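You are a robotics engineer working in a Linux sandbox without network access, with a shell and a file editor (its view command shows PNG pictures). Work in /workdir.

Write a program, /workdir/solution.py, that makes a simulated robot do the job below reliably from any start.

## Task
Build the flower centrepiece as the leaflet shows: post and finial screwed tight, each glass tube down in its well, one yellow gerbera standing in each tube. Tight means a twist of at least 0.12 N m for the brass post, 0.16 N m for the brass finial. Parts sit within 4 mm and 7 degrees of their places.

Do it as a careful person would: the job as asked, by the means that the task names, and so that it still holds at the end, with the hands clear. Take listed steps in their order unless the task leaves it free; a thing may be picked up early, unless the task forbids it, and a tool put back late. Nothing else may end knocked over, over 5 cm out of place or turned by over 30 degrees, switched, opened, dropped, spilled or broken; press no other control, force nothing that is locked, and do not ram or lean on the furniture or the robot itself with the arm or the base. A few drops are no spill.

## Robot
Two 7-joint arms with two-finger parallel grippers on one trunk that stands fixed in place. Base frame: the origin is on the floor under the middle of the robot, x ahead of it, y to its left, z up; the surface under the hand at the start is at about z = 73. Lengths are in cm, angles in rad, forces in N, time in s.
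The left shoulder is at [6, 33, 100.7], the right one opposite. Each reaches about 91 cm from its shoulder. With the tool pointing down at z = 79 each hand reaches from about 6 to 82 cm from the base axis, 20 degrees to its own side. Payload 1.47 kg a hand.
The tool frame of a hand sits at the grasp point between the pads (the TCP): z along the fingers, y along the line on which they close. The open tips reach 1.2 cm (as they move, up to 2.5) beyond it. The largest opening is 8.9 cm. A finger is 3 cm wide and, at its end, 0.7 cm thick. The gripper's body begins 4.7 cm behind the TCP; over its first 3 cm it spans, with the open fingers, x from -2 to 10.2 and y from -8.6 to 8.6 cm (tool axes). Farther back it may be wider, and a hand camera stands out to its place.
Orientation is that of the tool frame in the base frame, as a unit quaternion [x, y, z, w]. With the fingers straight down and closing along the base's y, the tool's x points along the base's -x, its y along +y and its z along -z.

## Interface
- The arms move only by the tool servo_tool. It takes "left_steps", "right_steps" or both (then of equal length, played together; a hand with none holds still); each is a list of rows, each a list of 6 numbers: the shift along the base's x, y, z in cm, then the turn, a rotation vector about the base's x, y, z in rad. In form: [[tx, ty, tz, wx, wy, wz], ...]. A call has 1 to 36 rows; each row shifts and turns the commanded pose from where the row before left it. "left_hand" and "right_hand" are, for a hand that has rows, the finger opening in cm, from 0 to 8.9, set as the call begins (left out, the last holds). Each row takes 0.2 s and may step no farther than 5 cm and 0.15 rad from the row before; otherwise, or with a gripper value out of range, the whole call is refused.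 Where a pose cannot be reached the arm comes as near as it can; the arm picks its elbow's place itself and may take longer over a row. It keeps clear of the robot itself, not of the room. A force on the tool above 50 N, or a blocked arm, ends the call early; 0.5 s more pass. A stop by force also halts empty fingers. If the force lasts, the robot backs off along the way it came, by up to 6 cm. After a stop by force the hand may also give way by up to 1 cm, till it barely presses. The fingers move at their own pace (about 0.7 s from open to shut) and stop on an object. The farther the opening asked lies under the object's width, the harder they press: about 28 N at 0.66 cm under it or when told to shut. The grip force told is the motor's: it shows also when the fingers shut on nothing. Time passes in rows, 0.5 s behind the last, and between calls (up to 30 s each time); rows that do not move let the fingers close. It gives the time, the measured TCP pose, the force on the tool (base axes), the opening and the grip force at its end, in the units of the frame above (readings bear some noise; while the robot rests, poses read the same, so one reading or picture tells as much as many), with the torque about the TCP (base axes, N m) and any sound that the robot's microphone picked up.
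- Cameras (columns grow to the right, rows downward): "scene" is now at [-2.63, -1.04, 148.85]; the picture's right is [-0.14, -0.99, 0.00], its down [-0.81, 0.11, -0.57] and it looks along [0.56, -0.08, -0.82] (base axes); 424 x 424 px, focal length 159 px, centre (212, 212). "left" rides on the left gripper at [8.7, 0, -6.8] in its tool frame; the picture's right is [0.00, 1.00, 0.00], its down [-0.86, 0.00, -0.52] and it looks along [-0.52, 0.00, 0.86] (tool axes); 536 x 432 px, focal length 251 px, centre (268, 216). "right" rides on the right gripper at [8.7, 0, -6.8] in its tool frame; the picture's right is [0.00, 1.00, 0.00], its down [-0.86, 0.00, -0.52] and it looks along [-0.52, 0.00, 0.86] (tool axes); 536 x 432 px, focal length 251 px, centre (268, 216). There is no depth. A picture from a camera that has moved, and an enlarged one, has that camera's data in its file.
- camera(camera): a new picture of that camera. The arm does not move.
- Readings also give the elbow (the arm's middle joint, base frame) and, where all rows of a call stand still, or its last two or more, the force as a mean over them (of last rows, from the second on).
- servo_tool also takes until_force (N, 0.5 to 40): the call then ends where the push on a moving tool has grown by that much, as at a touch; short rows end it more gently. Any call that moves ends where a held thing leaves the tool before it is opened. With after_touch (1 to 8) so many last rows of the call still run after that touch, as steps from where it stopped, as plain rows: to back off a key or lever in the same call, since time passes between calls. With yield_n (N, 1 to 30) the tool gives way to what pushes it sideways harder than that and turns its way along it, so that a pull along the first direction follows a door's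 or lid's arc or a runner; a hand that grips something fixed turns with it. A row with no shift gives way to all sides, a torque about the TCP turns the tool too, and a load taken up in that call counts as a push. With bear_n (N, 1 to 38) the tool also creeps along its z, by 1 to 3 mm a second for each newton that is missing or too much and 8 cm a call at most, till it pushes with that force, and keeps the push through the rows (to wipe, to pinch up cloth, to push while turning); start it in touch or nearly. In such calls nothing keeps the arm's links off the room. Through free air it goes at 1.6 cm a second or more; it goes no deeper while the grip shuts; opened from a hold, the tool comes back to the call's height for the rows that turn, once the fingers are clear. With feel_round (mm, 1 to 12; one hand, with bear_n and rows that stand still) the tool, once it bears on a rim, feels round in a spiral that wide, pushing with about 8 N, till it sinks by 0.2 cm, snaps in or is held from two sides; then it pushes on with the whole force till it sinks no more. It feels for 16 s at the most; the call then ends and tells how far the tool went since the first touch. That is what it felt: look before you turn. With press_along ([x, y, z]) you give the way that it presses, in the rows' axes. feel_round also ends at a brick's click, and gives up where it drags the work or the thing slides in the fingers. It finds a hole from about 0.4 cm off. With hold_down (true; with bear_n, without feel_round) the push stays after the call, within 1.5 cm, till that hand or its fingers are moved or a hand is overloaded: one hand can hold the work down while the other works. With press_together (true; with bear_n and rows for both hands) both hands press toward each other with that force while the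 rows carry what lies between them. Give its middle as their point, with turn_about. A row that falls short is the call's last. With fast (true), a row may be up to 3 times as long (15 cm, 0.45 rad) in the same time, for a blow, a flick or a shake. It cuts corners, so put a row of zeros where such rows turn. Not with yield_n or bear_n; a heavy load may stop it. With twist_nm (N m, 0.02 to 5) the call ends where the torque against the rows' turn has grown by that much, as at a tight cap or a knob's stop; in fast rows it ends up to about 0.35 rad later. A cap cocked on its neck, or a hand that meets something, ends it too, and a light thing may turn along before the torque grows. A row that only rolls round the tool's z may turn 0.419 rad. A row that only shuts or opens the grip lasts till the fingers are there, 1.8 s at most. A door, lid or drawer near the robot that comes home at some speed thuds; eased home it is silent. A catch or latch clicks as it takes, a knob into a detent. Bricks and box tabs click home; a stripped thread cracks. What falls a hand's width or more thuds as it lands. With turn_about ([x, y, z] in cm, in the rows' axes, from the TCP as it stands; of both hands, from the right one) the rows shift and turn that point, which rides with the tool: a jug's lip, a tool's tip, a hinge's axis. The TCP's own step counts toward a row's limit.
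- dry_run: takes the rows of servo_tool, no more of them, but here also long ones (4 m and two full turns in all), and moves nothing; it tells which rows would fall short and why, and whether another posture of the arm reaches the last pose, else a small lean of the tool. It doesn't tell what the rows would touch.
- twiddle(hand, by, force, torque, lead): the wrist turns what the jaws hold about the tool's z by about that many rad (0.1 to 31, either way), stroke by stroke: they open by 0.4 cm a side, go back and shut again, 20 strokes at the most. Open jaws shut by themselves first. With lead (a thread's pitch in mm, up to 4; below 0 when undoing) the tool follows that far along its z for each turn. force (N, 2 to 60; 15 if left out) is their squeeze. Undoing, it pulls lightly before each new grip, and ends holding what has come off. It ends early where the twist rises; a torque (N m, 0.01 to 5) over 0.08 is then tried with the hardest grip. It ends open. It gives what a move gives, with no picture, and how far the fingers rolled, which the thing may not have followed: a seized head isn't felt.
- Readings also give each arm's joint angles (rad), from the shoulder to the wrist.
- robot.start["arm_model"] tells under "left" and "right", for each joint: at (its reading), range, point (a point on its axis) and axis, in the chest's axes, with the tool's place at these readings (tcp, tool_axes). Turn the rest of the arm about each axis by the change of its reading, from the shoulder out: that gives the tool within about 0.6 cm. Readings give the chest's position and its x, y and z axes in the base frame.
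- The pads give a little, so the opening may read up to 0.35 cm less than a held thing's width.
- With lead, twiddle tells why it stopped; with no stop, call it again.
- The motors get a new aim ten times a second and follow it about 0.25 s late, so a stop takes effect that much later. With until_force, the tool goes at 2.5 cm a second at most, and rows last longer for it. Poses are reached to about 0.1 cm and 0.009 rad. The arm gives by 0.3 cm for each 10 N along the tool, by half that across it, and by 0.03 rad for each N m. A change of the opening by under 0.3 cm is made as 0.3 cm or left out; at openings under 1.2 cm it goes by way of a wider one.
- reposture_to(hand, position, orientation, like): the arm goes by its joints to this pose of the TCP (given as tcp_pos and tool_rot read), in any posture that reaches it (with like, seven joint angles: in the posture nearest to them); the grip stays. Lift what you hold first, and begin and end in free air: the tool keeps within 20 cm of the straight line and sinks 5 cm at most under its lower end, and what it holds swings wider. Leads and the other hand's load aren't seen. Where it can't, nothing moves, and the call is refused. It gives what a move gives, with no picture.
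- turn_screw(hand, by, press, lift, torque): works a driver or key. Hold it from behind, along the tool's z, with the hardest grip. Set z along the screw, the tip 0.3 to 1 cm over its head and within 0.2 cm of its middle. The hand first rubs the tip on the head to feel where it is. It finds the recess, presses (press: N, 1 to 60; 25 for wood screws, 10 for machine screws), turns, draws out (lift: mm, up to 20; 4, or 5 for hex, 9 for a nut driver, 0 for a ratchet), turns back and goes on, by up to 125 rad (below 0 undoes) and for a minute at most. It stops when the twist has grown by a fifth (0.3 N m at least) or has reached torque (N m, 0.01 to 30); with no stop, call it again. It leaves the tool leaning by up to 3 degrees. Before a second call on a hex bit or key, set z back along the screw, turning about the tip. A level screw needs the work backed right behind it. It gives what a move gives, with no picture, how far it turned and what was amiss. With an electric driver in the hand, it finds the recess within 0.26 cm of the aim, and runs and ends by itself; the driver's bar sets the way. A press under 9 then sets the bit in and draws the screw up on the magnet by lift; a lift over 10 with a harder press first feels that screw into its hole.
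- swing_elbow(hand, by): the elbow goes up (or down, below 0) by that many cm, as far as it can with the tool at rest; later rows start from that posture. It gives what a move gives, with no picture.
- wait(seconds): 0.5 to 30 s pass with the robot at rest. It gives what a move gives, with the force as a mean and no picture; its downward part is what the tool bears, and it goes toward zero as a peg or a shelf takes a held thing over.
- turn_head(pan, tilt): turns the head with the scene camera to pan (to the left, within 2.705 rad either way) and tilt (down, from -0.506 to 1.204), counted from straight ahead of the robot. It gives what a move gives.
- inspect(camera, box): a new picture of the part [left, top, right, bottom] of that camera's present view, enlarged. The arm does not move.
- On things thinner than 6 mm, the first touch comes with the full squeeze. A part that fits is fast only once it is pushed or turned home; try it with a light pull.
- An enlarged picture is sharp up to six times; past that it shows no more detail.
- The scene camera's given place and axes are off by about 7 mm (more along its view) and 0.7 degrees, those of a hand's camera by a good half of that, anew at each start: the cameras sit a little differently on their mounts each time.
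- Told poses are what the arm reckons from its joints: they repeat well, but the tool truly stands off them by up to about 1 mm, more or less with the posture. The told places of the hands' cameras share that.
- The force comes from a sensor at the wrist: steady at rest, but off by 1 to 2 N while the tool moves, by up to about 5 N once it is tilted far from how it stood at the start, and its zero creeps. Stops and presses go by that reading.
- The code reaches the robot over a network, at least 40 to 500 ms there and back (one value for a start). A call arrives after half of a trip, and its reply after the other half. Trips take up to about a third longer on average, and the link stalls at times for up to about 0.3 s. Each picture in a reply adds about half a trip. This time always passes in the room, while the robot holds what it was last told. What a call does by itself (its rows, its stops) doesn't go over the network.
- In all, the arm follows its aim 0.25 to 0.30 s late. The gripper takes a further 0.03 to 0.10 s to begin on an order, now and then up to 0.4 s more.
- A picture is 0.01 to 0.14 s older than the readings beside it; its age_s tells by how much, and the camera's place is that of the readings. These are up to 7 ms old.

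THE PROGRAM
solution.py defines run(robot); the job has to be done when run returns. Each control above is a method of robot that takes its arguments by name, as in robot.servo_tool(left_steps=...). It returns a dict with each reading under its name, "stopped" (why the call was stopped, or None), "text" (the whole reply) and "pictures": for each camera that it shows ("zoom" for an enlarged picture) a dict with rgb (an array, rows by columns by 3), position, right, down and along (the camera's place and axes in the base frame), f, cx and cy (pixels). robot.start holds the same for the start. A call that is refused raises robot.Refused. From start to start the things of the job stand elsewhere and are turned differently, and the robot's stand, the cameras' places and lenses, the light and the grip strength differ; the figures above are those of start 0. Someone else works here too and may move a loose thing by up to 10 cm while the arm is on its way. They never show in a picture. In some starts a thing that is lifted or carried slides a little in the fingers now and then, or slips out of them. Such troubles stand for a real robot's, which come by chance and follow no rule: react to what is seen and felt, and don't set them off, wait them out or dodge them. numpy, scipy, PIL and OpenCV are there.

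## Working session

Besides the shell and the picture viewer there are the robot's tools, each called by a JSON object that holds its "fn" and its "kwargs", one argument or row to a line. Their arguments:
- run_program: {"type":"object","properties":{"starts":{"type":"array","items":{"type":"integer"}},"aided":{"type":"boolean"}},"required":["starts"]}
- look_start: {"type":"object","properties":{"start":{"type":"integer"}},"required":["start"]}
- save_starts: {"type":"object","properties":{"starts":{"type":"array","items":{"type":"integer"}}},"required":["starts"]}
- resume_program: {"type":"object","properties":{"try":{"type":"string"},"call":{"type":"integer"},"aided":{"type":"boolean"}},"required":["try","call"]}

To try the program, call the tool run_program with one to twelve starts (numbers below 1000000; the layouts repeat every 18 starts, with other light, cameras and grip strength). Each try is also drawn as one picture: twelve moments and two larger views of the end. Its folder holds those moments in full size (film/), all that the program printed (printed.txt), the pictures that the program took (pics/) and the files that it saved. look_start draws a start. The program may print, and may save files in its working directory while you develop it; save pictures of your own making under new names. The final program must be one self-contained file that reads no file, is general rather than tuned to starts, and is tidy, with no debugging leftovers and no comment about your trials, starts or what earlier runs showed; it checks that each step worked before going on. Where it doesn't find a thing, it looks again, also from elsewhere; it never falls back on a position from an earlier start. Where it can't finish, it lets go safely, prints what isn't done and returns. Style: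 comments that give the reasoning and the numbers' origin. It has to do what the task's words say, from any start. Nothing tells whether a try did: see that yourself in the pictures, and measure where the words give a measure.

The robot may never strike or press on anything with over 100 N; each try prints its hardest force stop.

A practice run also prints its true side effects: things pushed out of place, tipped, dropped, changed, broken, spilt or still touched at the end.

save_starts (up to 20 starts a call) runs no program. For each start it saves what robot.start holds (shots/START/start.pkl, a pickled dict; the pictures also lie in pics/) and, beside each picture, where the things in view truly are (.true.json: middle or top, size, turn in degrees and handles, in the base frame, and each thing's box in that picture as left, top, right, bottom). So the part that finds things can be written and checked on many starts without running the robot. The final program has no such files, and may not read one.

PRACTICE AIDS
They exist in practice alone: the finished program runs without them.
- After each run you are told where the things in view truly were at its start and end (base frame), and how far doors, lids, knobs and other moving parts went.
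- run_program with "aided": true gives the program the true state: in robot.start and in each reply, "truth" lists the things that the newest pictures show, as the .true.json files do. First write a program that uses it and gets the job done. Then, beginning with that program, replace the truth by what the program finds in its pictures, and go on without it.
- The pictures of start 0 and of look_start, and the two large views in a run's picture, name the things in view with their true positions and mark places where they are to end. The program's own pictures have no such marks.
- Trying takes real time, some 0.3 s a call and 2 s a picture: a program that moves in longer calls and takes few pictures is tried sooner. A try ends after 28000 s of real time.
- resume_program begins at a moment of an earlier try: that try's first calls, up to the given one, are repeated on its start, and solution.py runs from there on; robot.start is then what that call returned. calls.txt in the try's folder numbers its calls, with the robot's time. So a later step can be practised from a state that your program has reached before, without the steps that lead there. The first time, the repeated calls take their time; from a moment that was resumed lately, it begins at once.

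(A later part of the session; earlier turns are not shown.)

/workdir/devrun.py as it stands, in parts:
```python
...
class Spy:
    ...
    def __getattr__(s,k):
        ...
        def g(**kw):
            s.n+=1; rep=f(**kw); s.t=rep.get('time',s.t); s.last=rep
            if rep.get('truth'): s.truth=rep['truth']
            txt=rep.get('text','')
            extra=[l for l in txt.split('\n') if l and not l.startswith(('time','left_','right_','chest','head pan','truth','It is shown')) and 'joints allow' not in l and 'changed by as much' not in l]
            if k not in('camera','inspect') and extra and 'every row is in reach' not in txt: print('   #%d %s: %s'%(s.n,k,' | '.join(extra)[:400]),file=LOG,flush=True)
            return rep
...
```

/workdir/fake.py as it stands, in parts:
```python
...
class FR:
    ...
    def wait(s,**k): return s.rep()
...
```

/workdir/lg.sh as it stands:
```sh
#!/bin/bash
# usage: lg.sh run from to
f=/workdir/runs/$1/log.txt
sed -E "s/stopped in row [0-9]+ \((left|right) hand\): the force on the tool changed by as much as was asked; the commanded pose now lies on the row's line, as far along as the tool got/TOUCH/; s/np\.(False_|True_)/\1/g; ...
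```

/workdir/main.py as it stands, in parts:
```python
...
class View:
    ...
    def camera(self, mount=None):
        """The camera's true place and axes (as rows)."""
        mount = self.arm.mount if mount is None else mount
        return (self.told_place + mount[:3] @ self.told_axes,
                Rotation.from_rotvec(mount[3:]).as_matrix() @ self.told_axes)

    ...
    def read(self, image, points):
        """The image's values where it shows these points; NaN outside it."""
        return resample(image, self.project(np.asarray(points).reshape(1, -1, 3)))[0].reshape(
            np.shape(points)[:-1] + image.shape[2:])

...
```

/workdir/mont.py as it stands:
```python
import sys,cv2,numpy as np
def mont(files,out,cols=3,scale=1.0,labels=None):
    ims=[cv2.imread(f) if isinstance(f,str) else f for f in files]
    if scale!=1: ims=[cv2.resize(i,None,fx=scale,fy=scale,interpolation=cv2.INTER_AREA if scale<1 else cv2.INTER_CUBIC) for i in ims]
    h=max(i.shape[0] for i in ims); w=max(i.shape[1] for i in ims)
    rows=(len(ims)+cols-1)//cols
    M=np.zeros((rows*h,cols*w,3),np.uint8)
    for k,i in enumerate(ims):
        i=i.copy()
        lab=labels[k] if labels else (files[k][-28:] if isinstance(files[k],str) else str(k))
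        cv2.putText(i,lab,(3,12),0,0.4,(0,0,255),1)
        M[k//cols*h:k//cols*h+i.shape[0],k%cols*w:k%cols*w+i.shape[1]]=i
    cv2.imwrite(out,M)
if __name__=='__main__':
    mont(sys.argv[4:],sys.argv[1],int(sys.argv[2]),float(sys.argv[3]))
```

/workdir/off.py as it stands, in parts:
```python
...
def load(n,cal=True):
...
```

```bash
cd /workdir && W=210 ./lg.sh 035_start46 100 700 | grep -v -E "confirm|wrench|twiddle|foot \[" | cut -c1-210
```

```text
#110 v28 calibrate left 7 [-0.06 -0. -0. -0.16 -0. 0.07 -0.4 -0.64 0. -0.01 -0. ] [0.99 0.82 0.92 0.9 0.89 0.87 0.82] 
#110 v28 holder [ 55.98 -56.28 72.9 ] [ 0. -0. 1.] 0.54 [0.85 0.92 0.94 0.93 0.84] 
#137 v34 end 1.0 0.18 
#143 v35 end 0.28 0.68 
#143 v35 ends [ 36.1 -25. 74.3] [0.01 1. 0. ] [(0.8166666666666667), (-0.4)] TRUE [36.1, -24.8, 74.3] yaw 179.0 tilt 90 z [72.5, 76.1]
#143 v35 survey [('flower', ([54.4, 6. , 75.8]), False), ('flower', ([65.2, 8.2, 75.8]), False), ('flower', ([47.8, 10.9, 75.9]), False), ('flower', ([43.7, 3.7, 76. ]), False), ('flower', ([58.6, 13.1, 75.8]),
#143 v35 STEP post on the foot 
#149 v36 see post [ 39.11 -47.69 74.1 ] [-0.29 0.96 -0. ] [0.98 0.54] TRUE [37.9, -43.8, 74.1] yaw 106.0 tilt 90 z [73.0, 75.2]
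#149 v36 grip post [ 3. 3.27 180. 45. 0. 4.2 0. ] 
#155 v37 see post [ 39.11 -47.75 74.1 ] [-0.28 0.96 -0. ] [1. 0.5] TRUE [37.9, -43.8, 74.1] yaw 106.0 tilt 90 z [73.0, 75.2]
#162 v37 gripped 2.19 [ 0. -0.06 -0.1 ] [ 0.1 -0.3 0.5] 
#167 v37 set down [0.07 0.04 0.07] [0.6 0.5 0.4] est [32.68 -7.46 77.1 ] TRUE [32.7, -7.5, 77.1] yaw -1.0 tilt 1 z [73.0, 81.1]
#175 v38 see post [32.8 -7.55 73. ] [ 0. -0. 1.] [1. 0.88] TRUE [32.7, -7.5, 77.0] yaw -1.0 tilt 0 z [73.0, 81.1]
#175 v38 grip post [3. 2.45 0. 0. 0. 4.2 0. ] 
#181 v39 see post [32.79 -7.55 72.99] [ 0. -0. 1.] [0.92 0.44] TRUE [32.7, -7.5, 77.0] yaw -1.0 tilt 0 z [73.0, 81.1]
#185 v39 gripped 2.19 [-0.01 -0.08 0.02] [0.3 0.2 0.3] 
#193 v40 seat True [0.04 0.01 0.04] [ 0. -0.1 0. ] est [ 47.56 -19.11 79.29] TRUE [47.5, -19.1, 79.3] yaw -1.0 tilt 0 z [75.2, 83.3]
#195 v40 STEP post tight 
#236 v41 STEP holder on the post 
#242 v42 see holder [ 56.02 -56.29 73.05] [ 0. -0. 1.] 67.84253366644343 [0.9 0.9 0.94 0.92 0.83] TRUE [56.1, -56.9, 73.8] yaw -76.0 tilt 0 z [73.0, 74.6]
#242 v42 grip holder [1.05 2.45 0. 0. 0. 5. 0. ] 
#248 v43 see holder [ 56.01 -56.3 73.04] [-0. -0. 1.] 67.79550073585429 [0.92 0.54 0.96 0.92 0.9 ] TRUE [56.1, -56.9, 73.8] yaw -76.0 tilt 0 z [73.0, 74.6]
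#255 v43 gripped 2.92 [-0.01 -0.03 -0.08] [ 0. -0.6 -0.2] 
#265 v44 seat True [ 0.04 -0.02 0.06] [ 0.3 -0.1 -0.2] est [ 47.53 -19.14 80.36] TRUE [47.6, -19.7, 81.1] yaw -79.0 tilt 0 z [80.3, 81.9]
#271 v45 STEP finial on the post 
#282 v47 examine [ 32.37 -46.35 74.4 ] [-0. -0. 1.] 0.82 TRUE [32.4, -46.3, 74.4] yaw -172.0 tilt 0 z [73.0, 75.8]
#288 v48 see finial [ 32.41 -46.37 73. ] [-0. -0. 1.] [1.] TRUE [32.4, -46.3, 74.4] yaw -172.0 tilt 0 z [73.0, 75.8]
#288 v48 grip finial [ 1.1 2.45 -60. 0. 0. 5. 0. ] 
#294 v49 see finial [ 32.41 -46.37 73. ] [-0. -0. 1.] [0.] 
#294 v49 PRINT Setback: the finial is not where it was. 
#356 v67 holder [ 47.47 -19.18 80.26] [0. 0. 1.] 0.55 [0.88 0.74 0.67 0.89 0.82] 
#383 v73 end 0.98 0.2 
#389 v74 end 0.3 0.68 
#389 v74 ends [ 36.1 -24.9 74.3] [0.01 1. 0. ] [(0.7833333333333332), (-0.38333333333333336)] TRUE [36.1, -24.8, 74.3] yaw 179.0 tilt 90 z [72.5, 76.1]
#389 v74 survey [('flower', ([43.7, 3.7, 75.8]), False), ('flower', ([65.2, 8.2, 75.8]), False), ('flower', ([47.8, 10.9, 75.9]), False), ('flower', ([58.5, 13.1, 75.9]), False), ('flower', ([54.4, 5.9, 75.9]),
#389 v74 STEP finial on the post 
#401 v76 examine [ 40.41 -40.89 74.4 ] [ 0. -0. 1.] 0.81 TRUE [40.4, -40.8, 74.4] yaw -163.0 tilt 0 z [73.0, 75.8]
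#407 v77 see finial [ 40.45 -40.92 73. ] [ 0. -0. 1.] [1.] TRUE [40.4, -40.8, 74.4] yaw -163.0 tilt 0 z [73.0, 75.8]
#407 v77 grip finial [1.1 2.45 0. 0. 0. 5. 0. ] 
#413 v78 see finial [ 40.44 -40.9 73. ] [ 0. -0. 1.] [0.79] TRUE [40.4, -40.8, 74.4] yaw -163.0 tilt 0 z [73.0, 75.8]
#420 v78 gripped 2.89 [ 0.02 -0.08 -0.06] [ 0.1 -0.5 -0.2] 
 #422 servo_tool: stopped in row 5 (right hand): the held thing left the tool; the commanded pose is now the measured one
#422 v78 PRINT Setback: the finial slipped out of the fingers. 
#484 v96 holder [ 47.5 -19.17 80.21] [ 0.01 -0. 1. ] 0.55 [0.92 0.68 0.85 0.86 0.72] 
#511 v102 end 0.87 0.15 
#517 v103 end 0.35 0.58 
#517 v103 ends [ 36.2 -24.7 74.3] [0.01 1. 0. ] [(0.7166666666666667), (-0.2333333333333334)] TRUE [36.2, -24.6, 74.3] yaw 180.0 tilt 90 z [72.4, 76.1]
#517 v103 survey [('flower', ([47.8, 10.9, 75.9]), False), ('flower', ([65.2, 8.2, 75.9]), False), ('flower', ([58.5, 13.2, 75.9]), False), ('flower', ([54.4, 6. , 75.9]), False), ('flower', ([43.7, 3.7, 76. ])
#517 v103 STEP finial on the post 
#529 v105 examine [ 39.2 -36.03 74.41] [ 0.03 0.06 -1. ] 0.95 TRUE [39.2, -36.0, 74.5] yaw -111.0 tilt 176 z [72.9, 76.0]
#531 v105 lay open right [(([ 52., -53., 74.]), 87), (([ 56., -50., 74.]), 91), (([33., -8., 74.]), 154), (([33., -1., 74.]), 160), (([33., 15., 74.]), 171), (([ 60., -52., 74.]), 91), (([ 49., -50., 74.]), -13
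#536 v106 see finial [ 39.19 -36.1 75.73] [ 0. 0.07 -1. ] [0.88] TRUE [39.2, -36.0, 74.5] yaw -111.0 tilt 176 z [72.9, 76.0]
#538 v106 lay open left [(([33., -8., 74.]), 154), (([33., -1., 74.]), 160), (([33., 3., 74.]), 164), (([33., 13., 74.]), 170), (([ 33., -12., 74.]), 148), (([33., 8., 74.]), 167), (([36., -9., 74.]), 148), (([
#543 v107 see finial [ 39.14 -36.16 75.71] [-0.02 0.1 -0.99] [1.] TRUE [39.2, -36.0, 74.5] yaw -111.0 tilt 176 z [72.9, 76.0]
 #544 servo_tool: stops so far: 1 | stopped in row 6 (left hand): the arm was blocked (hand on the other arm); the commanded pose is now the measured one
 #545 reposture_to: stops so far: 1
 #547 servo_tool: stops so far: 1
#547 v107 PRINT Setback: the right hand did not get to its goal (it fell short). 
 #548 wait: stops so far: 1
 #549 wait: stops so far: 1
 #550 servo_tool: stops so far: 1
 #551 reposture_to: stops so far: 1
 #552 servo_tool: stops so far: 1
 #553 wait: stops so far: 1
 #555 servo_tool: stops so far: 1
 #556 wait: stops so far: 1
 #558 servo_tool: stops so far: 1
 #559 wait: stops so far: 1
 #561 servo_tool: stops so far: 1
 #562 wait: stops so far: 1
 #564 servo_tool: stops so far: 1
 #565 wait: stops so far: 1
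 #567 servo_tool: stops so far: 1
 #568 wait: stops so far: 1
 #570 servo_tool: stops so far: 1
 #571 wait: stops so far: 1
 #573 servo_tool: stops so far: 1
 #574 wait: stops so far: 1
 #576 servo_tool: stops so far: 1
 #577 wait: stops so far: 1
 #579 servo_tool: stops so far: 1
 #580 reposture_to: stops so far: 1
 #581 servo_tool: stops so far: 1
 #582 wait: stops so far: 1
 #584 servo_tool: stops so far: 1
 #585 wait: stops so far: 1
 #587 servo_tool: stops so far: 1
 #588 wait: stops so far: 1
 #590 servo_tool: stops so far: 1
 #591 wait: stops so far: 1
 #593 servo_tool: stops so far: 1
 #594 wait: stops so far: 1
 #596 servo_tool: stops so far: 1
 #597 wait: stops so far: 1
 #599 servo_tool: stops so far: 1
 #600 wait: stops so far: 1
 #602 servo_tool: stops so far: 1
 #603 wait: stops so far: 1
 #605 servo_tool: stops so far: 1
 #606 wait: stops so far: 1
 #608 servo_tool: stops so far: 1
 #609 reposture_to: stops so far: 1
#609 v125 holder [ 47.48 -19.17 80.2 ] [0. 0. 1.] 0.55 [0.92 0.68 0.68 0.89 0.77] 
 #611 servo_tool: stops so far: 1
 #612 wait: stops so far: 1
 #615 servo_tool: stops so far: 1
 #616 wait: stops so far: 1
 #619 servo_tool: stops so far: 1
 #620 wait: stops so far: 1
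 #623 servo_tool: stops so far: 1
 #624 wait: stops so far: 1
 #627 servo_tool: stops so far: 1
 #628 servo_tool: stops so far: 1
 #629 wait: stops so far: 1
 #632 servo_tool: stops so far: 1
 #633 servo_tool: stops so far: 1
 #634 servo_tool: stops so far: 1
 #635 wait: stops so far: 1
#636 v131 end 0.87 0.15 
 #638 servo_tool: stops so far: 1
 #639 servo_tool: stops so far: 1
 #640 servo_tool: stops so far: 1
 #641 wait: stops so far: 1
#642 v132 end 0.32 0.58 
#642 v132 ends [ 36.2 -24.7 74.3] [0.01 1. 0. ] [(0.7166666666666667), (-0.2666666666666667)] TRUE [36.2, -24.6, 74.3] yaw 180.0 tilt 90 z [72.4, 76.1]
#642 v132 survey [('flower', ([65.2, 8.2, 75.9]), False), ('flower', ([47.8, 11. , 75.9]), False), ('flower', ([43.7, 3.7, 75.9]), False), ('flower', ([54.4, 5.9, 75.9]), False), ('flower', ([58.6, 13.1, 75.8])
#642 v132 STEP finial on the post 
 #644 servo_tool: stops so far: 1
 #645 servo_tool: stops so far: 1
 #646 servo_tool: stops so far: 1
 #647 wait: stops so far: 1
 #650 servo_tool: stops so far: 1
 #651 servo_tool: stops so far: 1
 #652 servo_tool: stops so far: 1
 #653 wait: stops so far: 1
#654 v134 examine [ 39.21 -36.03 74.4 ] [ 0.04 0.05 -1. ] 0.95 TRUE [39.2, -36.0, 74.5] yaw -111.0 tilt 176 z [72.9, 76.0]
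 #655 servo_tool: stops so far: 1
 #656 reposture_to: stops so far: 1
#656 v134 lay open right [(([ 55., -51., 74.]), 90), (([33., -8., 74.]), 154), (([33., -1., 74.]), 160), (([ 60., -50., 74.]), 93), (([33., 15., 74.]), 171), (([33., 3., 74.]), 164), (([ 48., -51., 74.]), -133)
 #658 servo_tool: stops so far: 1
 #659 servo_tool: stops so far: 1
 #660 wait: stops so far: 1
#661 v135 see finial [ 39.2 -36.1 75.73] [ 0.01 0.08 -1. ] [0.85] TRUE [39.2, -36.0, 74.5] yaw -111.0 tilt 176 z [72.9, 76.0]
 #662 servo_tool: stops so far: 1
 #663 reposture_to: stops so far: 1
#663 v135 lay open left [(([33., -8., 74.]), 154), (([33., -1., 74.]), 160), (([33., 3., 74.]), 164), (([33., 13., 74.]), 170), (([ 33., -12., 74.]), 148), (([33., 8., 74.]), 167), (([36., -9., 74.]), 148), (([
 #665 servo_tool: stops so far: 1
 #666 servo_tool: stops so far: 1
 #667 wait: stops so far: 1
#668 v136 see finial [ 39.15 -36.13 75.72] [-0.03 0.09 -1. ] [1.] TRUE [39.2, -36.0, 74.5] yaw -111.0 tilt 176 z [72.9, 76.0]
 #669 servo_tool: stops so far: 2 | stopped in row 6 (left hand): the arm was blocked (hand on the other arm); the commanded pose is now the measured one
 #671 servo_tool: stops so far: 3, the hardest at 66 N | stopped in row 3 (right hand): the force on the tool passed its limit at 66 N (the readings are from after the stop) (hand on the other arm); the command
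 #672 reposture_to: stops so far: 3, the hardest at 66 N
 #674 servo_tool: stops so far: 3, the hardest at 66 N
#674 v136 PRINT Setback: the right hand did not get to its goal (it fell short). 
 #675 wait: stops so far: 3, the hardest at 66 N
 #676 wait: stops so far: 3, the hardest at 66 N
 #677 servo_tool: stops so far: 3, the hardest at 66 N
 #678 reposture_to: stops so far: 3, the hardest at 66 N
 #679 wait: stops so far: 3, the hardest at 66 N
 #680 wait: stops so far: 3, the hardest at 66 N
#680 v136 PRINT Not done: finial on the post, finial tight, tube 1, tube 2, tube 3, tube 4, tube 5, flower 1, flower 2, flower 3, flower 4, flower 5, last look. 
```

```bash
cd /workdir && sed -i "s/and 'joints allow' not in l/and not (l.startswith('stops so far') and not rep.get('stopped')) and 'joints allow' not in l/" devrun.py && W=250 ./lg.sh 035_start54 190 900 | grep -v -E "confirm|wrench|twiddle|foot \[|stops so far: [0-9]+(, the hardest at [0-9]+ N)?( \| TOUCH)?$|tube|see flower" | cut -c1-250
```

```text
#212 v53 holder [ 62.43 -38.81 72.93] [-0. -0. 1.] 0.56 [0.91 0.8 0.47 0.86 0.85] 
#232 v58 survey [('flower', ([49.5, 24.6, 75.8]), False), ('flower', ([53.6, 17.4, 75.9]), False), ('flower', ([64.4, 15.1, 75.8]), False), ('flower', ([42.8, 19.6, 75.7]), False), ('flower', ([60.3, 22.4, 75.8]), False), ('post', ([ 37.4, -43.1, 74.
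#232 v58 STEP post on the foot 
#239 v59 see post [ 41.47 -42.55 74.1 ] [-0.99 -0.13 -0. ] [0.83 0.85] TRUE [37.4, -43.1, 74.1] yaw -83.0 tilt 90 z [72.7, 75.5]
#239 v59 grip post [ 3. 2.26 0. -25. 0. 4.2 0. ] 
#245 v60 see post [ 41.5 -42.54 74.1 ] [-0.99 -0.13 0. ] [0.94 0.88] TRUE [37.4, -43.1, 74.1] yaw -83.0 tilt 90 z [72.7, 75.5]
#249 v60 gripped 2.21 [-0.01 0.06 -0.01] [-0.4 0.9 -0.4] 
#254 v60 set down [-0.08 -0.02 -0.1 ] [-0.1 0.8 -0.2] est [ 45.11 -42.61 76.95] TRUE [45.1, -42.6, 77.1] yaw 112.0 tilt 0 z [73.0, 81.1]
#261 v61 see post [ 45.13 -42.66 73. ] [-0. -0. 1.] [1. 0.19] TRUE [45.1, -42.7, 77.0] yaw 112.0 tilt 0 z [73.0, 81.1]
#261 v61 grip post [3. 2.45 0. 0. 0. 4.2 0. ] 
#267 v62 see post [ 45.13 -42.66 73. ] [-0. -0. 1.] [0.94 0.75] TRUE [45.1, -42.7, 77.0] yaw 112.0 tilt 0 z [73.0, 81.1]
#273 v62 gripped 2.21 [-0.02 -0.01 0.03] [ 0. 1.1 -0.3] 
#283 v63 seat True [-0.04 0.01 0.08] [ 0.5 0.7 -0.4] est [49.54 -6.37 79.33] TRUE [49.5, -6.4, 79.3] yaw 107.0 tilt 0 z [75.2, 83.3]
#285 v63 STEP post tight 
#339 v64 STEP holder on the post 
#345 v65 see holder [ 62.45 -38.77 73.05] [ 0. -0. 1.] 65.51667996303385 [0.92 0.85 0.9 0.69 0.85] TRUE [61.9, -39.1, 73.8] yaw -151.0 tilt 0 z [73.0, 74.6]
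#345 v65 grip holder [1.05 2.45 0. 0. 0. 5. 0. ] 
#351 v66 see holder [ 62.49 -38.8 72.98] [ 0. -0. 1.] 65.36103127248998 [0.88 0.54 0.85 0.83 0.9 ] TRUE [61.9, -39.1, 73.8] yaw -151.0 tilt 0 z [73.0, 74.6]
#358 v66 gripped 2.91 [-0.07 0. -0. ] [ 0.8 0.8 -0.2] 
#368 v67 seat True [ 0.06 -0.02 0.01] [ 0.7 0.9 -0.1] est [49.6 -6.46 80.31] TRUE [49.1, -6.9, 81.1] yaw -137.0 tilt 0 z [80.3, 81.9]
#391 v70 STEP finial on the post 
#402 v72 examine [ 32.69 -39.27 74.4 ] [0. 0. 1.] 0.97 TRUE [32.7, -39.3, 74.4] yaw 166.0 tilt 0 z [73.0, 75.8]
#408 v73 see finial [ 32.72 -39.26 73. ] [0. 0. 1.] [1.] TRUE [32.7, -39.3, 74.4] yaw 166.0 tilt 0 z [73.0, 75.8]
#408 v73 grip finial [1.1 2.45 0. 0. 0. 5. 0. ] 
#414 v74 see finial [ 32.69 -39.27 73.01] [0. 0. 1.] [0.9] TRUE [32.7, -39.3, 74.4] yaw 166.0 tilt 0 z [73.0, 75.8]
#420 v74 gripped 2.88 [-0.04 -0.01 0.05] [0.1 0.9 0. ] 
#430 v75 seat True [-0.03 0.02 0.01] [0.4 1. 0.1] est [49.55 -6.43 83.91] TRUE [49.5, -6.5, 83.9] yaw 166.0 tilt 0 z [82.5, 85.3]
#432 v75 STEP finial tight 
#518 v81 gripped 2.56 [-0.06 0. 0.02] [-0.2 0.3 0.3] 
#526 v82 seat True [-0.02 -0.04 0. ] [0. 0.5 0.2] est [55.52 -5.99 79. ] TRUE [55.5, -6.0, 79.0] yaw 22.0 tilt 0 z [74.0, 84.0]
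#544 v85 gripped 2.56 [ 0.04 -0.04 0.01] [-0.2 0.7 0.3] 
#555 v86 seat True [ 0.07 -0. -0.04] [ 0. 0.5 -0.1] est [50.96 -0.65 78.96] TRUE [50.9, -0.6, 79.0] yaw -40.0 tilt 0 z [74.0, 84.0]
#575 v89 gripped 2.59 [ 0.03 0.02 -0.01] [-0.1 0.7 0.3] 
#583 v90 seat True [ 0.01 -0.01 0.03] [-0.1 0.4 0.3] est [44.38 -3.52 79.03] TRUE [44.3, -3.5, 79.0] yaw 5.0 tilt 0 z [74.0, 84.0]
#603 v93 gripped 2.53 [-0.02 0.04 0.01] [0. 0.4 0.2] 
#614 v94 seat True [-0.05 0.05 0.23] [1.2 1.2 0.2] est [ 45. -10.5 79.23] TRUE [45.0, -10.5, 79.0] yaw -15.0 tilt 0 z [74.0, 84.0]
#633 v97 gripped 2.59 [-0. -0.03 0.05] [-0.3 0.3 0.4] 
#641 v98 seat True [-0. -0. 0.01] [-0.4 0. 0.3] est [ 51.98 -12.07 79.01] TRUE [52.0, -12.1, 79.0] yaw 152.0 tilt 0 z [74.0, 84.0]
#645 v99 STEP flower 1 
#653 v101 grip flower [ 11.9 1.6 180. 17.76 0. 2.6 0. ] 
#665 v102 gripped 0.61 [ 0. 0.04 -0.01] [-0.2 0. 0.5] 
#671 v103 stem [-0.14 -0.22 0.03] [[0.96 0.83]] est [ 51.98 -11.97 94.9 ] TRUE [51.7, -11.9, 94.9] yaw -30.0 tilt 2 z [86.6, 103.1]
#677 v103 plant [-0.03 0.04 0.07] [ 50.8 -11.4 86.7 155. -73.4 0. ] [-0.4 -0.3 4. ] est [ 51.97 -11.92 82.82] TRUE [52.0, -11.9, 82.6] yaw -30.0 tilt 0 z [74.4, 90.7]
#686 v104 head [1.] (2.4,-6.1 t5)
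#686 v104 STEP flower 2 
#693 v106 grip flower [ 11.9 1.6 0. -17.81 0. 2.6 0. ] 
#704 v107 gripped 0.61 [-0.02 0. 0.03] [-0.4 -0.4 0.5] 
#709 v108 stem [ 0.09 -0.3 -0.01] [[0.92 0.88]] est [ 55.6 -6. 100.98] TRUE [55.5, -5.8, 101.0] yaw -65.0 tilt 0 z [92.8, 109.2]
#714 v108 plant [-0. -0.04 0.08] [ 55. -4.8 86.7 -65. 72.4 0. ] [-0.5 0. 2.9] est [55.56 -5.98 82.76] TRUE [55.6, -6.0, 82.6] yaw -65.0 tilt 0 z [74.4, 90.8]
#723 v109 head [0.99] (2.4,-6.1 t5) (6.4,0.8 t4)
#723 v109 STEP flower 3 
#730 v111 grip flower [ 11.9 1.6 0. -17.82 0. 2.6 0. ] 
#741 v112 gripped 0.61 [-0.05 0.02 0.07] [ 0.2 -0.5 0.8] 
#748 v113 stem [ 0.09 -0.19 -0.01] [[0.92 0.81]] est [ 45.09 -10.4 100.88] TRUE [44.9, -10.3, 100.8] yaw -35.0 tilt 0 z [92.6, 109.0]
#754 v113 plant [ 0.01 -0.01 0.09] [ 43.9 -9.6 86.7 -35. 71.9 0. ] [ 0. -0.6 2.2] est [ 45.11 -10.41 82.78] TRUE [45.1, -10.4, 82.6] yaw -35.0 tilt 0 z [74.4, 90.8]
#763 v114 head [1.] (-4.9,-4.5 t5) (2.4,-6.1 t5) (6.4,0.8 t4)
#763 v114 STEP flower 4 
#770 v116 grip flower [ 11.9 1.6 0. -18.6 0. 2.6 0. ] 
#783 v117 gripped 0.61 [-0.01 0.05 -0.01] [0.6 0. 0.5] 
#789 v118 stem [ 0.12 -0.38 -0.01] [[0.96 0.85]] est [ 50.94 -0.64 100.98] TRUE [50.7, -0.4, 101.0] yaw -50.0 tilt 0 z [92.8, 109.2]
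#795 v118 plant [-0.03 -0.02 0.09] [ 50.1 0.2 86.7 -45. 71.9 0. ] [-0.3 -0.8 2.3] est [50.93 -0.62 82.81] TRUE [50.9, -0.7, 82.6] yaw -50.0 tilt 0 z [74.4, 90.8]
#804 v119 head [0.99] (-4.9,-4.5 t5) (2.4,-6.1 t5) (1.4,6.5 t4) (6.4,0.8 t4)
#804 v119 STEP flower 5 
#811 v121 grip flower [ 12.3 1.6 0. 0.08 -12. 2.6 0. ] 
#824 v122 gripped 0.58 [ 0.03 -0.06 -0.06] [-0.2 0.1 0.6] 
#829 v123 stem [ 0.1 -0.15 -0. ] [[0.96 0.9 ]] est [ 44.46 -3.42 101.01] TRUE [44.3, -3.4, 101.0] yaw -27.0 tilt 0 z [92.8, 109.1]
#835 v123 plant [-0. -0.01 0.16] [ 43.4 -2.5 86.5 -40. 90.1 0. ] [ 0.4 -0.9 1.3] est [44.44 -3.41 82.72] TRUE [44.5, -3.5, 82.6] yaw -27.0 tilt 0 z [74.4, 90.8]
 #841 servo_tool: left hand out of reach, approached as far as the arm can: row 1 (row 1: the arm would meet the robot's body; short by 0.5 cm and 0.0 rad)
 #843 servo_tool: left hand out of reach, approached as far as the arm can: row 1 (row 1: the arm would meet the robot's body; short by 2.4 cm and 0.105 rad)
 #844 reposture_to: stops so far: 1, the hardest at 84 N | stopped (left hand): the force on the tool passed its limit at 84 N (the readings are from after the stop); the commanded pose is now the measured one
#846 v124 head [1.] (-4.4,-4.6 t9) (-4.8,2.6 t9) (2.4,-5.9 t8) (0.7,5.9 t5) (5.7,0.2 t8)
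#846 v124 STEP last look 
#852 v125 head [1.] (-4.4,-4.6 t9) (-4.8,2.6 t9) (2.4,-5.9 t8) (0.7,5.9 t5) (5.7,0.2 t8)
#852 v125 head [1.] (-4.4,-4.6 t9) (-4.8,2.6 t9) (2.4,-5.9 t8) (0.7,5.9 t5) (5.7,0.2 t8)
#852 v125 head [1.] (-4.4,-4.6 t9) (-4.8,2.6 t9) (2.4,-5.9 t8) (0.7,5.9 t5) (5.7,0.2 t8)
#852 v125 head [1.] (-4.4,-4.6 t9) (-4.8,2.6 t9) (2.4,-5.9 t8) (0.7,5.9 t5) (5.7,0.2 t8)
#852 v125 head [1.] (-4.4,-4.6 t9) (-4.8,2.6 t9) (2.4,-5.9 t8) (0.7,5.9 t5) (5.7,0.2 t8)
#858 v125 PRINT The centrepiece is built. 
```

View /workdir/runs/035_start54/film.png

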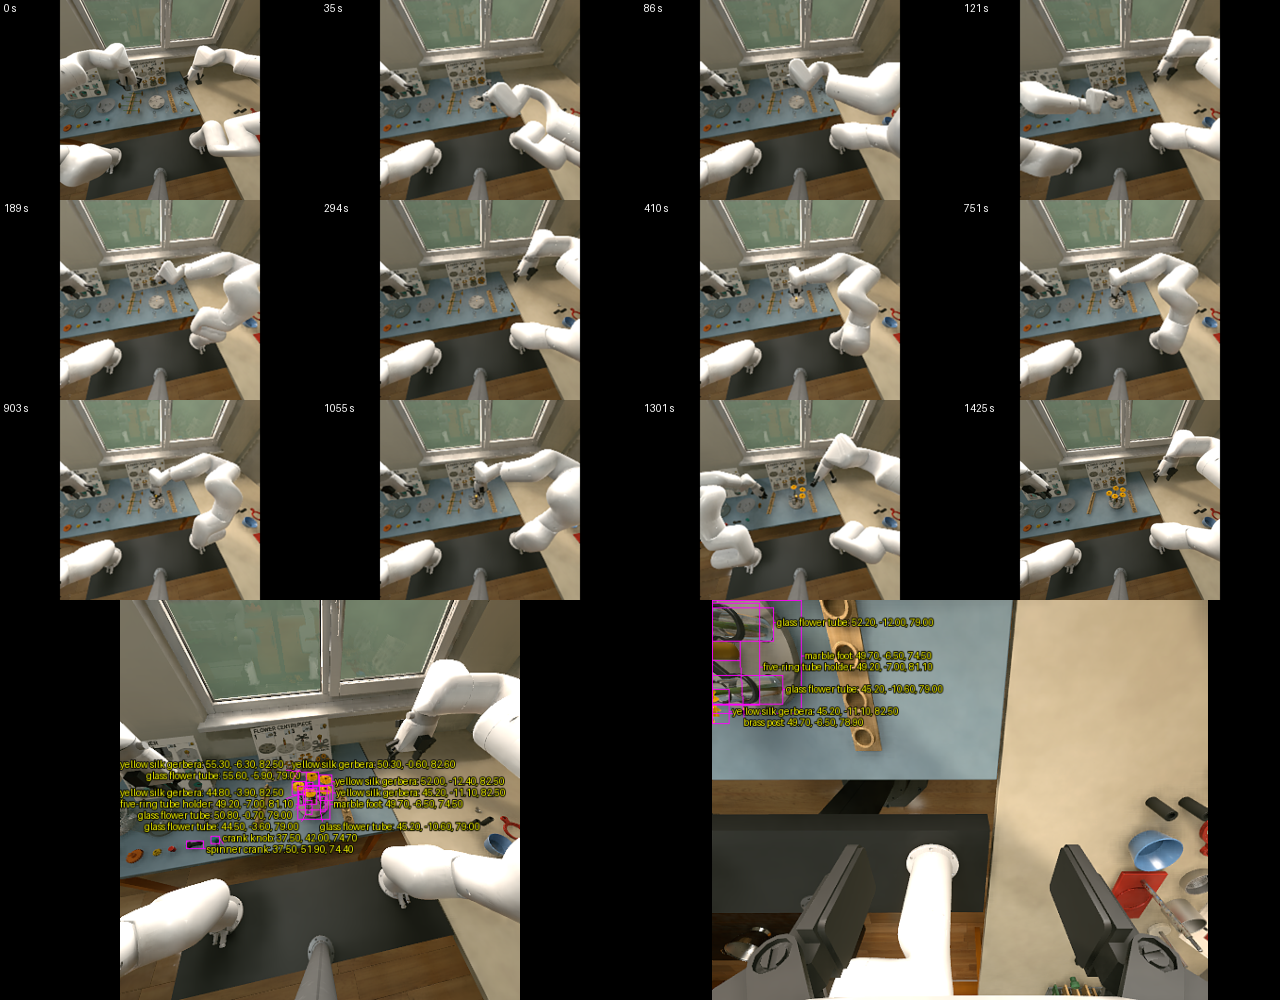

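```bash
cd /workdir && W=250 ./lg.sh 035_start44 205 228; W=250 ./lg.sh 035_start55 110 160; python3 - <<'E'
import pickle,numpy as np
s=pickle.load(open('/workdir/shots/0/start.pkl','rb')) if __import__('os').path.exists('/workdir/shots/0/start.pkl') else None
print(s['arm_model']['left'])
E
```

```text
#207 v42 see post [ 48.81 -49.68 74.1 ] [-0.72 -0.69 -0. ] [0.96 0.71] TRUE [45.9, -52.5, 74.1] yaw 134.0 tilt 90 z [72.8, 75.4]
#207 v42 grip post [ 2.2 2.26 0. -25. 0. 4.2 0. ] 
#213 v43 see post [ 48.8 -49.69 74.1 ] [-0.72 -0.69 -0. ] [0.96 0.83] TRUE [45.9, -52.5, 74.1] yaw 134.0 tilt 90 z [72.8, 75.4]
#220 v43 gripped 2.16 [-0.02 -0.01 0.03] [0. 0.2 0.1] 
 #225 servo_tool: right hand out of reach, approached as far as the arm can: row 2 (row 2: the arm would meet the robot's body; short by 0.4 cm and 0.0 rad)
#225 v43 set down [-0.14 0.03 2.69] [-0.1 0.4 -1.2] est [ 37.85 -12.87 79.75] TRUE [37.9, -12.9, 79.7] yaw 172.0 tilt 0 z [75.6, 83.7]
#225 v43 PRINT Setback: the right hand did not get to its goal (it fell short). 
#112 v29 confirm [59.67 -9.13 72.97] True 0.83 
#116 v30 confirm [32.79 7.74 72.96] True 0.76 
#120 v31 confirm [ 35.16 -34.2 72.97] True 0.79 
#124 v32 confirm [ 68.32 -10.65 72.96] True 0.8 
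#129 v33 confirm [ 63.1 -24.15 74.3 ] False 0.81 
#136 v34 end 0.27 0.0 
 #139 servo_tool: right hand out of reach, approached as far as the arm can: row 3 (row 3: joint 4 at its end (1 is at the shoulder); short by 0.5 cm and 0.052 rad)
#139 v34 PRINT Setback: the right hand did not get to its goal (it fell short). 
 #142 servo_tool: right hand out of reach, approached as far as the arm can: row 3 (row 3: the arm is stretched; short by 2.8 cm and 0.0 rad)
{'at': [0.09582, 0.1035, 0.40439, 1.7469, -0.04154, 1.30062, -2.63143], 'range': [[-3.05433, 3.05433], [-2.02458, 2.05949], [-3.05433, 3.05433], [-0.05236, 3.15905], [-3.05433, 3.05433], [-1.65806, 3.10669], [-3.05433, 3.05433]], 'point': [[6.0, 33.0, 0.0], [6.0, 33.0, 0.0], [9.01, 32.71, 29.14], [13.59, 30.2, 28.65], [44.37, 13.37, 26.94], [44.37, 13.37, 26.94], [50.99, 9.66, 17.23]], 'axis': [[0.0, 0.0, -1.0], [0.0956, 0.9954, 0.0], [-0.1028, 0.0099, -0.9947], [0.4775, 0.8777, -0.0406], [-0.8411, 0.47, 0.2677], [0.4876, 0.873, -0.0006], [0.001, 0.0002, 1.0]], 'slides': [False, False, False, False, False, False, False], 'tcp': [50.98, 9.66, 2.25], 'tool_axes': [[-1.0, -0.0008, 0.001], [-0.0008, 1.0, -0.0002], [-0.001, -0.0002, -1.0]]}
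```

```bash
cd /workdir && cat > solution.py <<'E'
import sys; sys.path.insert(0,'/workdir')
def run(robot):
    r=robot.wait(seconds=0.5)
    for k in r:
        if 'left' in k or 'right' in k: print(k,r[k])
    robot.camera(camera='scene'); robot.camera(camera='right')
E
sed -n '838,848p' runs/035_start54/calls.txt
```

```text
838 1395.3 s servo_tool
839 1396.4 s servo_tool
840 1398.6 s servo_tool
841 1399.7 s servo_tool
842 1400.8 s servo_tool
843 1403.0 s reposture_to
844 1404.2 s wait
845 1404.3 s inspect
846 1406.0 s servo_tool
847 1409.0 s reposture_to
848 1409.2 s dry_run
```

{"fn": "resume_program", "kwargs": {
  "try": "035_start54",
  "call": 843,
  "aided": true
}}

```text
start 54: the program ran to its end; ended at 1407 s after 3 calls; force stops 0; side effects: none; picture: runs/036_start54/film.png
truly, at the start (base frame, cm): marble foot middle [49.5, -6.4, 74.5], turned 6.0 degrees; five-ring tube holder middle [61.9, -39.1, 73.8], turned -151.0 degrees; glass flower tube middle [42.0, -30.4, 78.0], turned -15.0 degrees; glass flower tube middle [36.4, -14.8, 78.0], turned -39.0 degrees; glass flower tube middle [33.1, -2.3, 78.0], turned 4.0 degrees; glass flower tube middle [33.2, -28.6, 78.0], turned -178.0 degrees; glass flower tube middle [62.5, -8.7, 78.0], turned 22.0 degrees; yellow silk gerbera middle [42.8, 19.8, 75.9], turned -86.0 degrees; yellow silk gerbera middle [49.4, 24.5, 75.9], turned 94.0 degrees; yellow silk gerbera middle [53.6, 17.5, 75.9], turned -86.0 degrees; yellow silk gerbera middle [60.1, 22.3, 75.9], turned 94.0 degrees; yellow silk gerbera middle [64.3, 15.3, 75.9], turned -86.0 degrees; brass post middle [41.1, -38.1, 74.1], turned -136.0 degrees; brass finial middle [32.7, -39.3, 74.4], turned 166.0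 degrees; wooden tube stand middle [49.0, -22.8, 73.8], turned -90.0 degrees; wooden flower rest middle [54.2, 20.5, 74.6], turned -102.0 degrees
truly, at the end (base frame, cm): marble foot middle [49.5, -6.5, 74.5], turned 5.0 degrees; five-ring tube holder middle [49.1, -7.0, 81.1], turned -138.0 degrees; glass flower tube middle [45.0, -10.5, 79.0], turned -15.0 degrees; glass flower tube middle [50.9, -0.6, 79.0], turned -40.0 degrees; glass flower tube middle [44.3, -3.5, 79.0], turned 5.0 degrees; glass flower tube middle [52.0, -12.0, 79.0], turned 152.0 degrees; glass flower tube middle [55.5, -6.0, 79.0], turned 22.0 degrees; yellow silk gerbera middle [44.7, -11.0, 82.6], turned -35.0 degrees; yellow silk gerbera middle [43.8, -3.7, 82.6], turned -25.0 degrees; yellow silk gerbera middle [52.0, -12.6, 82.6], turned -30.0 degrees; yellow silk gerbera middle [51.0, 0.0, 82.6], turned -50.0 degrees; yellow silk gerbera middle [56.0, -5.7, 82.6], turned -65.0 degrees; brass post middle [49.5, -6.5, 78.9], turned 106.0 degrees; brass finial middle [49.5, -6.5, 83.3], turned 133.0 degrees; crank knob middle [37.5, 42.0, 74.7], turned -90.0 degrees; spinner crank middle [37.5, 51.9, 74.4], turned -90.0 degrees
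left_tcp_pos [39.99, 39.56, 108.12]
left_tool_rot [1.0, -0.002, 0.001, 0.0]
left_force [0.3, 0.0, 0.5]
left_mean force [0.26, 0.01, 0.5]
left_torque [0.04, 0.02, 0.02]
left_finger_gap 2.59
left_finger_force 0.1
left_joint angles [-0.129, -0.45, -0.049, 2.145, -0.021, 1.443, -0.173]
left_elbow [-2.0, 32.2, 129.39]
right_tcp_pos [40.31, -19.6, 109.98]
right_tool_rot [-0.453, 0.874, 0.082, 0.157]
right_force [-0.1, 0.1, 0.7]
right_mean force [-0.08, 0.15, 0.64]
right_torque [-0.06, 0.01, 0.0]
right_finger_gap 8.83
right_finger_force 0.1
right_joint angles [0.476, -0.614, -0.175, 2.304, 0.12, 1.161, 2.471]
right_elbow [-4.81, -39.6, 127.59]
```

{"fn": "resume_program", "kwargs": {
  "try": "035_start54",
  "call": 842,
  "aided": true
}}

```text
start 54: the program ran to its end; ended at 1402 s after 3 calls; force stops 0; side effects: none; picture: runs/037_start54/film.png
truly, at the start (base frame, cm): marble foot middle [49.5, -6.4, 74.5], turned 6.0 degrees; five-ring tube holder middle [61.9, -39.1, 73.8], turned -151.0 degrees; glass flower tube middle [42.0, -30.4, 78.0], turned -15.0 degrees; glass flower tube middle [36.4, -14.8, 78.0], turned -39.0 degrees; glass flower tube middle [33.1, -2.3, 78.0], turned 4.0 degrees; glass flower tube middle [33.2, -28.6, 78.0], turned -178.0 degrees; glass flower tube middle [62.5, -8.7, 78.0], turned 22.0 degrees; yellow silk gerbera middle [42.8, 19.8, 75.9], turned -86.0 degrees; yellow silk gerbera middle [49.4, 24.5, 75.9], turned 94.0 degrees; yellow silk gerbera middle [53.6, 17.5, 75.9], turned -86.0 degrees; yellow silk gerbera middle [60.1, 22.3, 75.9], turned 94.0 degrees; yellow silk gerbera middle [64.3, 15.3, 75.9], turned -86.0 degrees; brass post middle [41.1, -38.1, 74.1], turned -136.0 degrees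; brass finial middle [32.7, -39.3, 74.4], turned 166.0 degrees; wooden tube stand middle [49.0, -22.8, 73.8], turned -90.0 degrees; wooden flower rest middle [54.2, 20.5, 74.6], turned -102.0 degrees
truly, at the end (base frame, cm): marble foot middle [49.5, -6.5, 74.5], turned 5.0 degrees; five-ring tube holder middle [49.1, -7.0, 81.1], turned -138.0 degrees; glass flower tube middle [45.0, -10.5, 79.0], turned -15.0 degrees; glass flower tube middle [50.9, -0.6, 79.0], turned -40.0 degrees; glass flower tube middle [44.3, -3.5, 79.0], turned 5.0 degrees; glass flower tube middle [52.0, -12.0, 79.0], turned 152.0 degrees; glass flower tube middle [55.5, -6.0, 79.0], turned 22.0 degrees; yellow silk gerbera middle [44.7, -11.0, 82.6], turned -35.0 degrees; yellow silk gerbera middle [43.8, -3.7, 82.6], turned -25.0 degrees; yellow silk gerbera middle [52.0, -12.6, 82.6], turned -30.0 degrees; yellow silk gerbera middle [51.0, 0.0, 82.6], turned -50.0 degrees; yellow silk gerbera middle [56.0, -5.7, 82.6], turned -65.0 degrees; brass post middle [49.5, -6.5, 78.9], turned 106.0 degrees; brass finial middle [49.5, -6.5, 83.3], turned 133.0 degrees; wooden flower rest middle [54.1, 20.5, 74.6], turned -102.0 degrees; wooden tube stand middle [49.0, -22.8, 73.8], turned -90.0 degrees
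left_tcp_pos [37.66, 1.52, 89.8]
left_tool_rot [0.656, -0.254, 0.674, 0.227]
left_force [0.3, -0.6, 0.4]
left_mean force [0.19, -0.52, 0.37]
left_torque [0.08, 0.02, 0.05]
left_finger_gap 2.59
left_finger_force 0.1
left_joint angles [-0.991, -1.623, 2.114, 2.819, 0.564, -1.412, 1.408]
left_elbow [-6.19, 6.21, 96.49]
right_tcp_pos [40.31, -19.6, 109.98]
right_tool_rot [-0.453, 0.874, 0.082, 0.157]
right_force [0.0, 0.3, 0.7]
right_mean force [-0.13, 0.04, 0.68]
right_torque [-0.09, 0.02, -0.01]
right_finger_gap 8.83
right_finger_force 0.0
right_joint angles [0.476, -0.614, -0.175, 2.302, 0.12, 1.161, 2.471]
right_elbow [-4.81, -39.6, 127.59]
```

{"fn": "resume_program", "kwargs": {
  "try": "035_start44",
  "call": 224,
  "aided": true
}}

```text
start 44: the program ran to its end; ended at 434 s after 3 calls; force stops 0; side effects: posy post is still touched; picture: runs/038_start44/film.png
truly, at the start (base frame, cm): marble foot middle [58.4, -15.7, 74.5], turned -1.0 degrees; five-ring tube holder middle [66.8, -46.0, 73.8], turned 172.0 degrees; glass flower tube middle [35.6, -52.0, 78.0], turned -133.0 degrees; glass flower tube middle [37.3, -41.7, 78.0], turned -35.0 degrees; glass flower tube middle [51.1, -43.2, 78.0], turned -9.0 degrees; glass flower tube middle [70.9, -11.6, 78.0], turned -166.0 degrees; glass flower tube middle [41.6, -19.8, 78.0], turned -53.0 degrees; yellow silk gerbera middle [43.1, 1.7, 75.9], turned -67.0 degrees; yellow silk gerbera middle [47.8, 8.3, 75.9], turned 113.0 degrees; yellow silk gerbera middle [54.0, 3.1, 75.9], turned -67.0 degrees; yellow silk gerbera middle [58.7, 9.6, 75.9], turned 113.0 degrees; yellow silk gerbera middle [64.9, 4.4, 75.9], turned -67.0 degrees; brass post middle [33.7, -36.8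, 74.1], turned 176.0 degrees; brass finial middle [42.9, -45.2, 74.4], turned 174.0 degrees; wooden flower rest middle [53.7, 6.0, 74.6], turned -83.0 degrees; wooden tube stand middle [54.0, -32.8, 73.8], turned -90.0 degrees
truly, at the end (base frame, cm): marble foot middle [58.4, -15.7, 74.5], turned -1.0 degrees; five-ring tube holder middle [66.8, -46.0, 73.8], turned 172.0 degrees; glass flower tube middle [35.6, -52.0, 78.0], turned -133.0 degrees; glass flower tube middle [54.3, -52.4, 78.0], turned -35.0 degrees; glass flower tube middle [51.1, -43.2, 78.0], turned -9.0 degrees; glass flower tube middle [70.9, -11.6, 78.0], turned -166.0 degrees; glass flower tube middle [41.6, -19.8, 78.0], turned -53.0 degrees; yellow silk gerbera middle [43.1, 1.7, 75.9], turned -67.0 degrees; yellow silk gerbera middle [47.8, 8.3, 75.9], turned 113.0 degrees; yellow silk gerbera middle [54.0, 3.1, 75.9], turned -67.0 degrees; yellow silk gerbera middle [58.7, 9.6, 75.9], turned 113.0 degrees; yellow silk gerbera middle [64.9, 4.4, 75.9], turned -67.0 degrees; brass post middle [37.9, -12.9, 80.0], turned 172.0 degrees; wooden flower rest middle [53.7, 6.0, 74.6], turned -83.0 degrees; wooden tube stand middle [54.0, -32.8, 73.8], turned -90.0 degrees; crank knob middle [42.5, 32.0, 74.7], turned -90.0 degrees
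left_tcp_pos [40.06, 39.58, 108.02]
left_tool_rot [1.0, 0.0, -0.001, -0.001]
left_force [-0.5, -0.3, 0.4]
left_mean force [-0.48, -0.39, 0.28]
left_torque [0.04, -0.06, 0.0]
left_finger_gap 8.88
left_finger_force 0.0
left_joint angles [-0.124, -0.445, -0.051, 2.143, -0.023, 1.445, -0.168]
left_elbow [-1.79, 32.31, 129.4]
right_tcp_pos [35.91, -12.17, 79.2]
right_tool_rot [0.828, -0.147, 0.534, 0.094]
right_force [-0.1, 0.3, -1.3]
right_mean force [-0.2, 0.26, -1.24]
right_torque [-0.02, 0.01, -0.05]
right_finger_gap 2.16
right_finger_force 26.6
right_joint angles [-0.457, -1.241, 2.011, 2.786, 0.202, 0.23, 1.778]
right_elbow [-17.39, -16.2, 108.12]
```

```bash
cd /workdir && ls runs/037_start54/pics runs/038_start44/pics; python3 - <<'E'
import cv2,glob,json,numpy as np
from mont import mont
a=sorted(glob.glob('runs/037_start54/pics/*scene.png'))[-1]; b=sorted(glob.glob('runs/038_start44/pics/*scene.png'))[-1]
mont([cv2.imread(a),cv2.imread(b)],'view/a.png',2,1.8)
print(open(a[:-4]+'.json').read()[:600])
E
```

```text
runs/037_start54/pics:
904_scene.json
904_scene.png
905_right.json
905_right.png

runs/038_start44/pics:
266_scene.json
266_scene.png
267_right.json
267_right.png
{"position": [-2.49, -1.29, 149.06], "right": [-0.1652, -0.9863, 0.0], "down": [-0.7955, 0.1333, -0.5911], "along": [0.583, -0.0977, -0.8066], "f": 181.7, "cx": 212.0, "cy": 212.0, "age_s": 0.02}
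```

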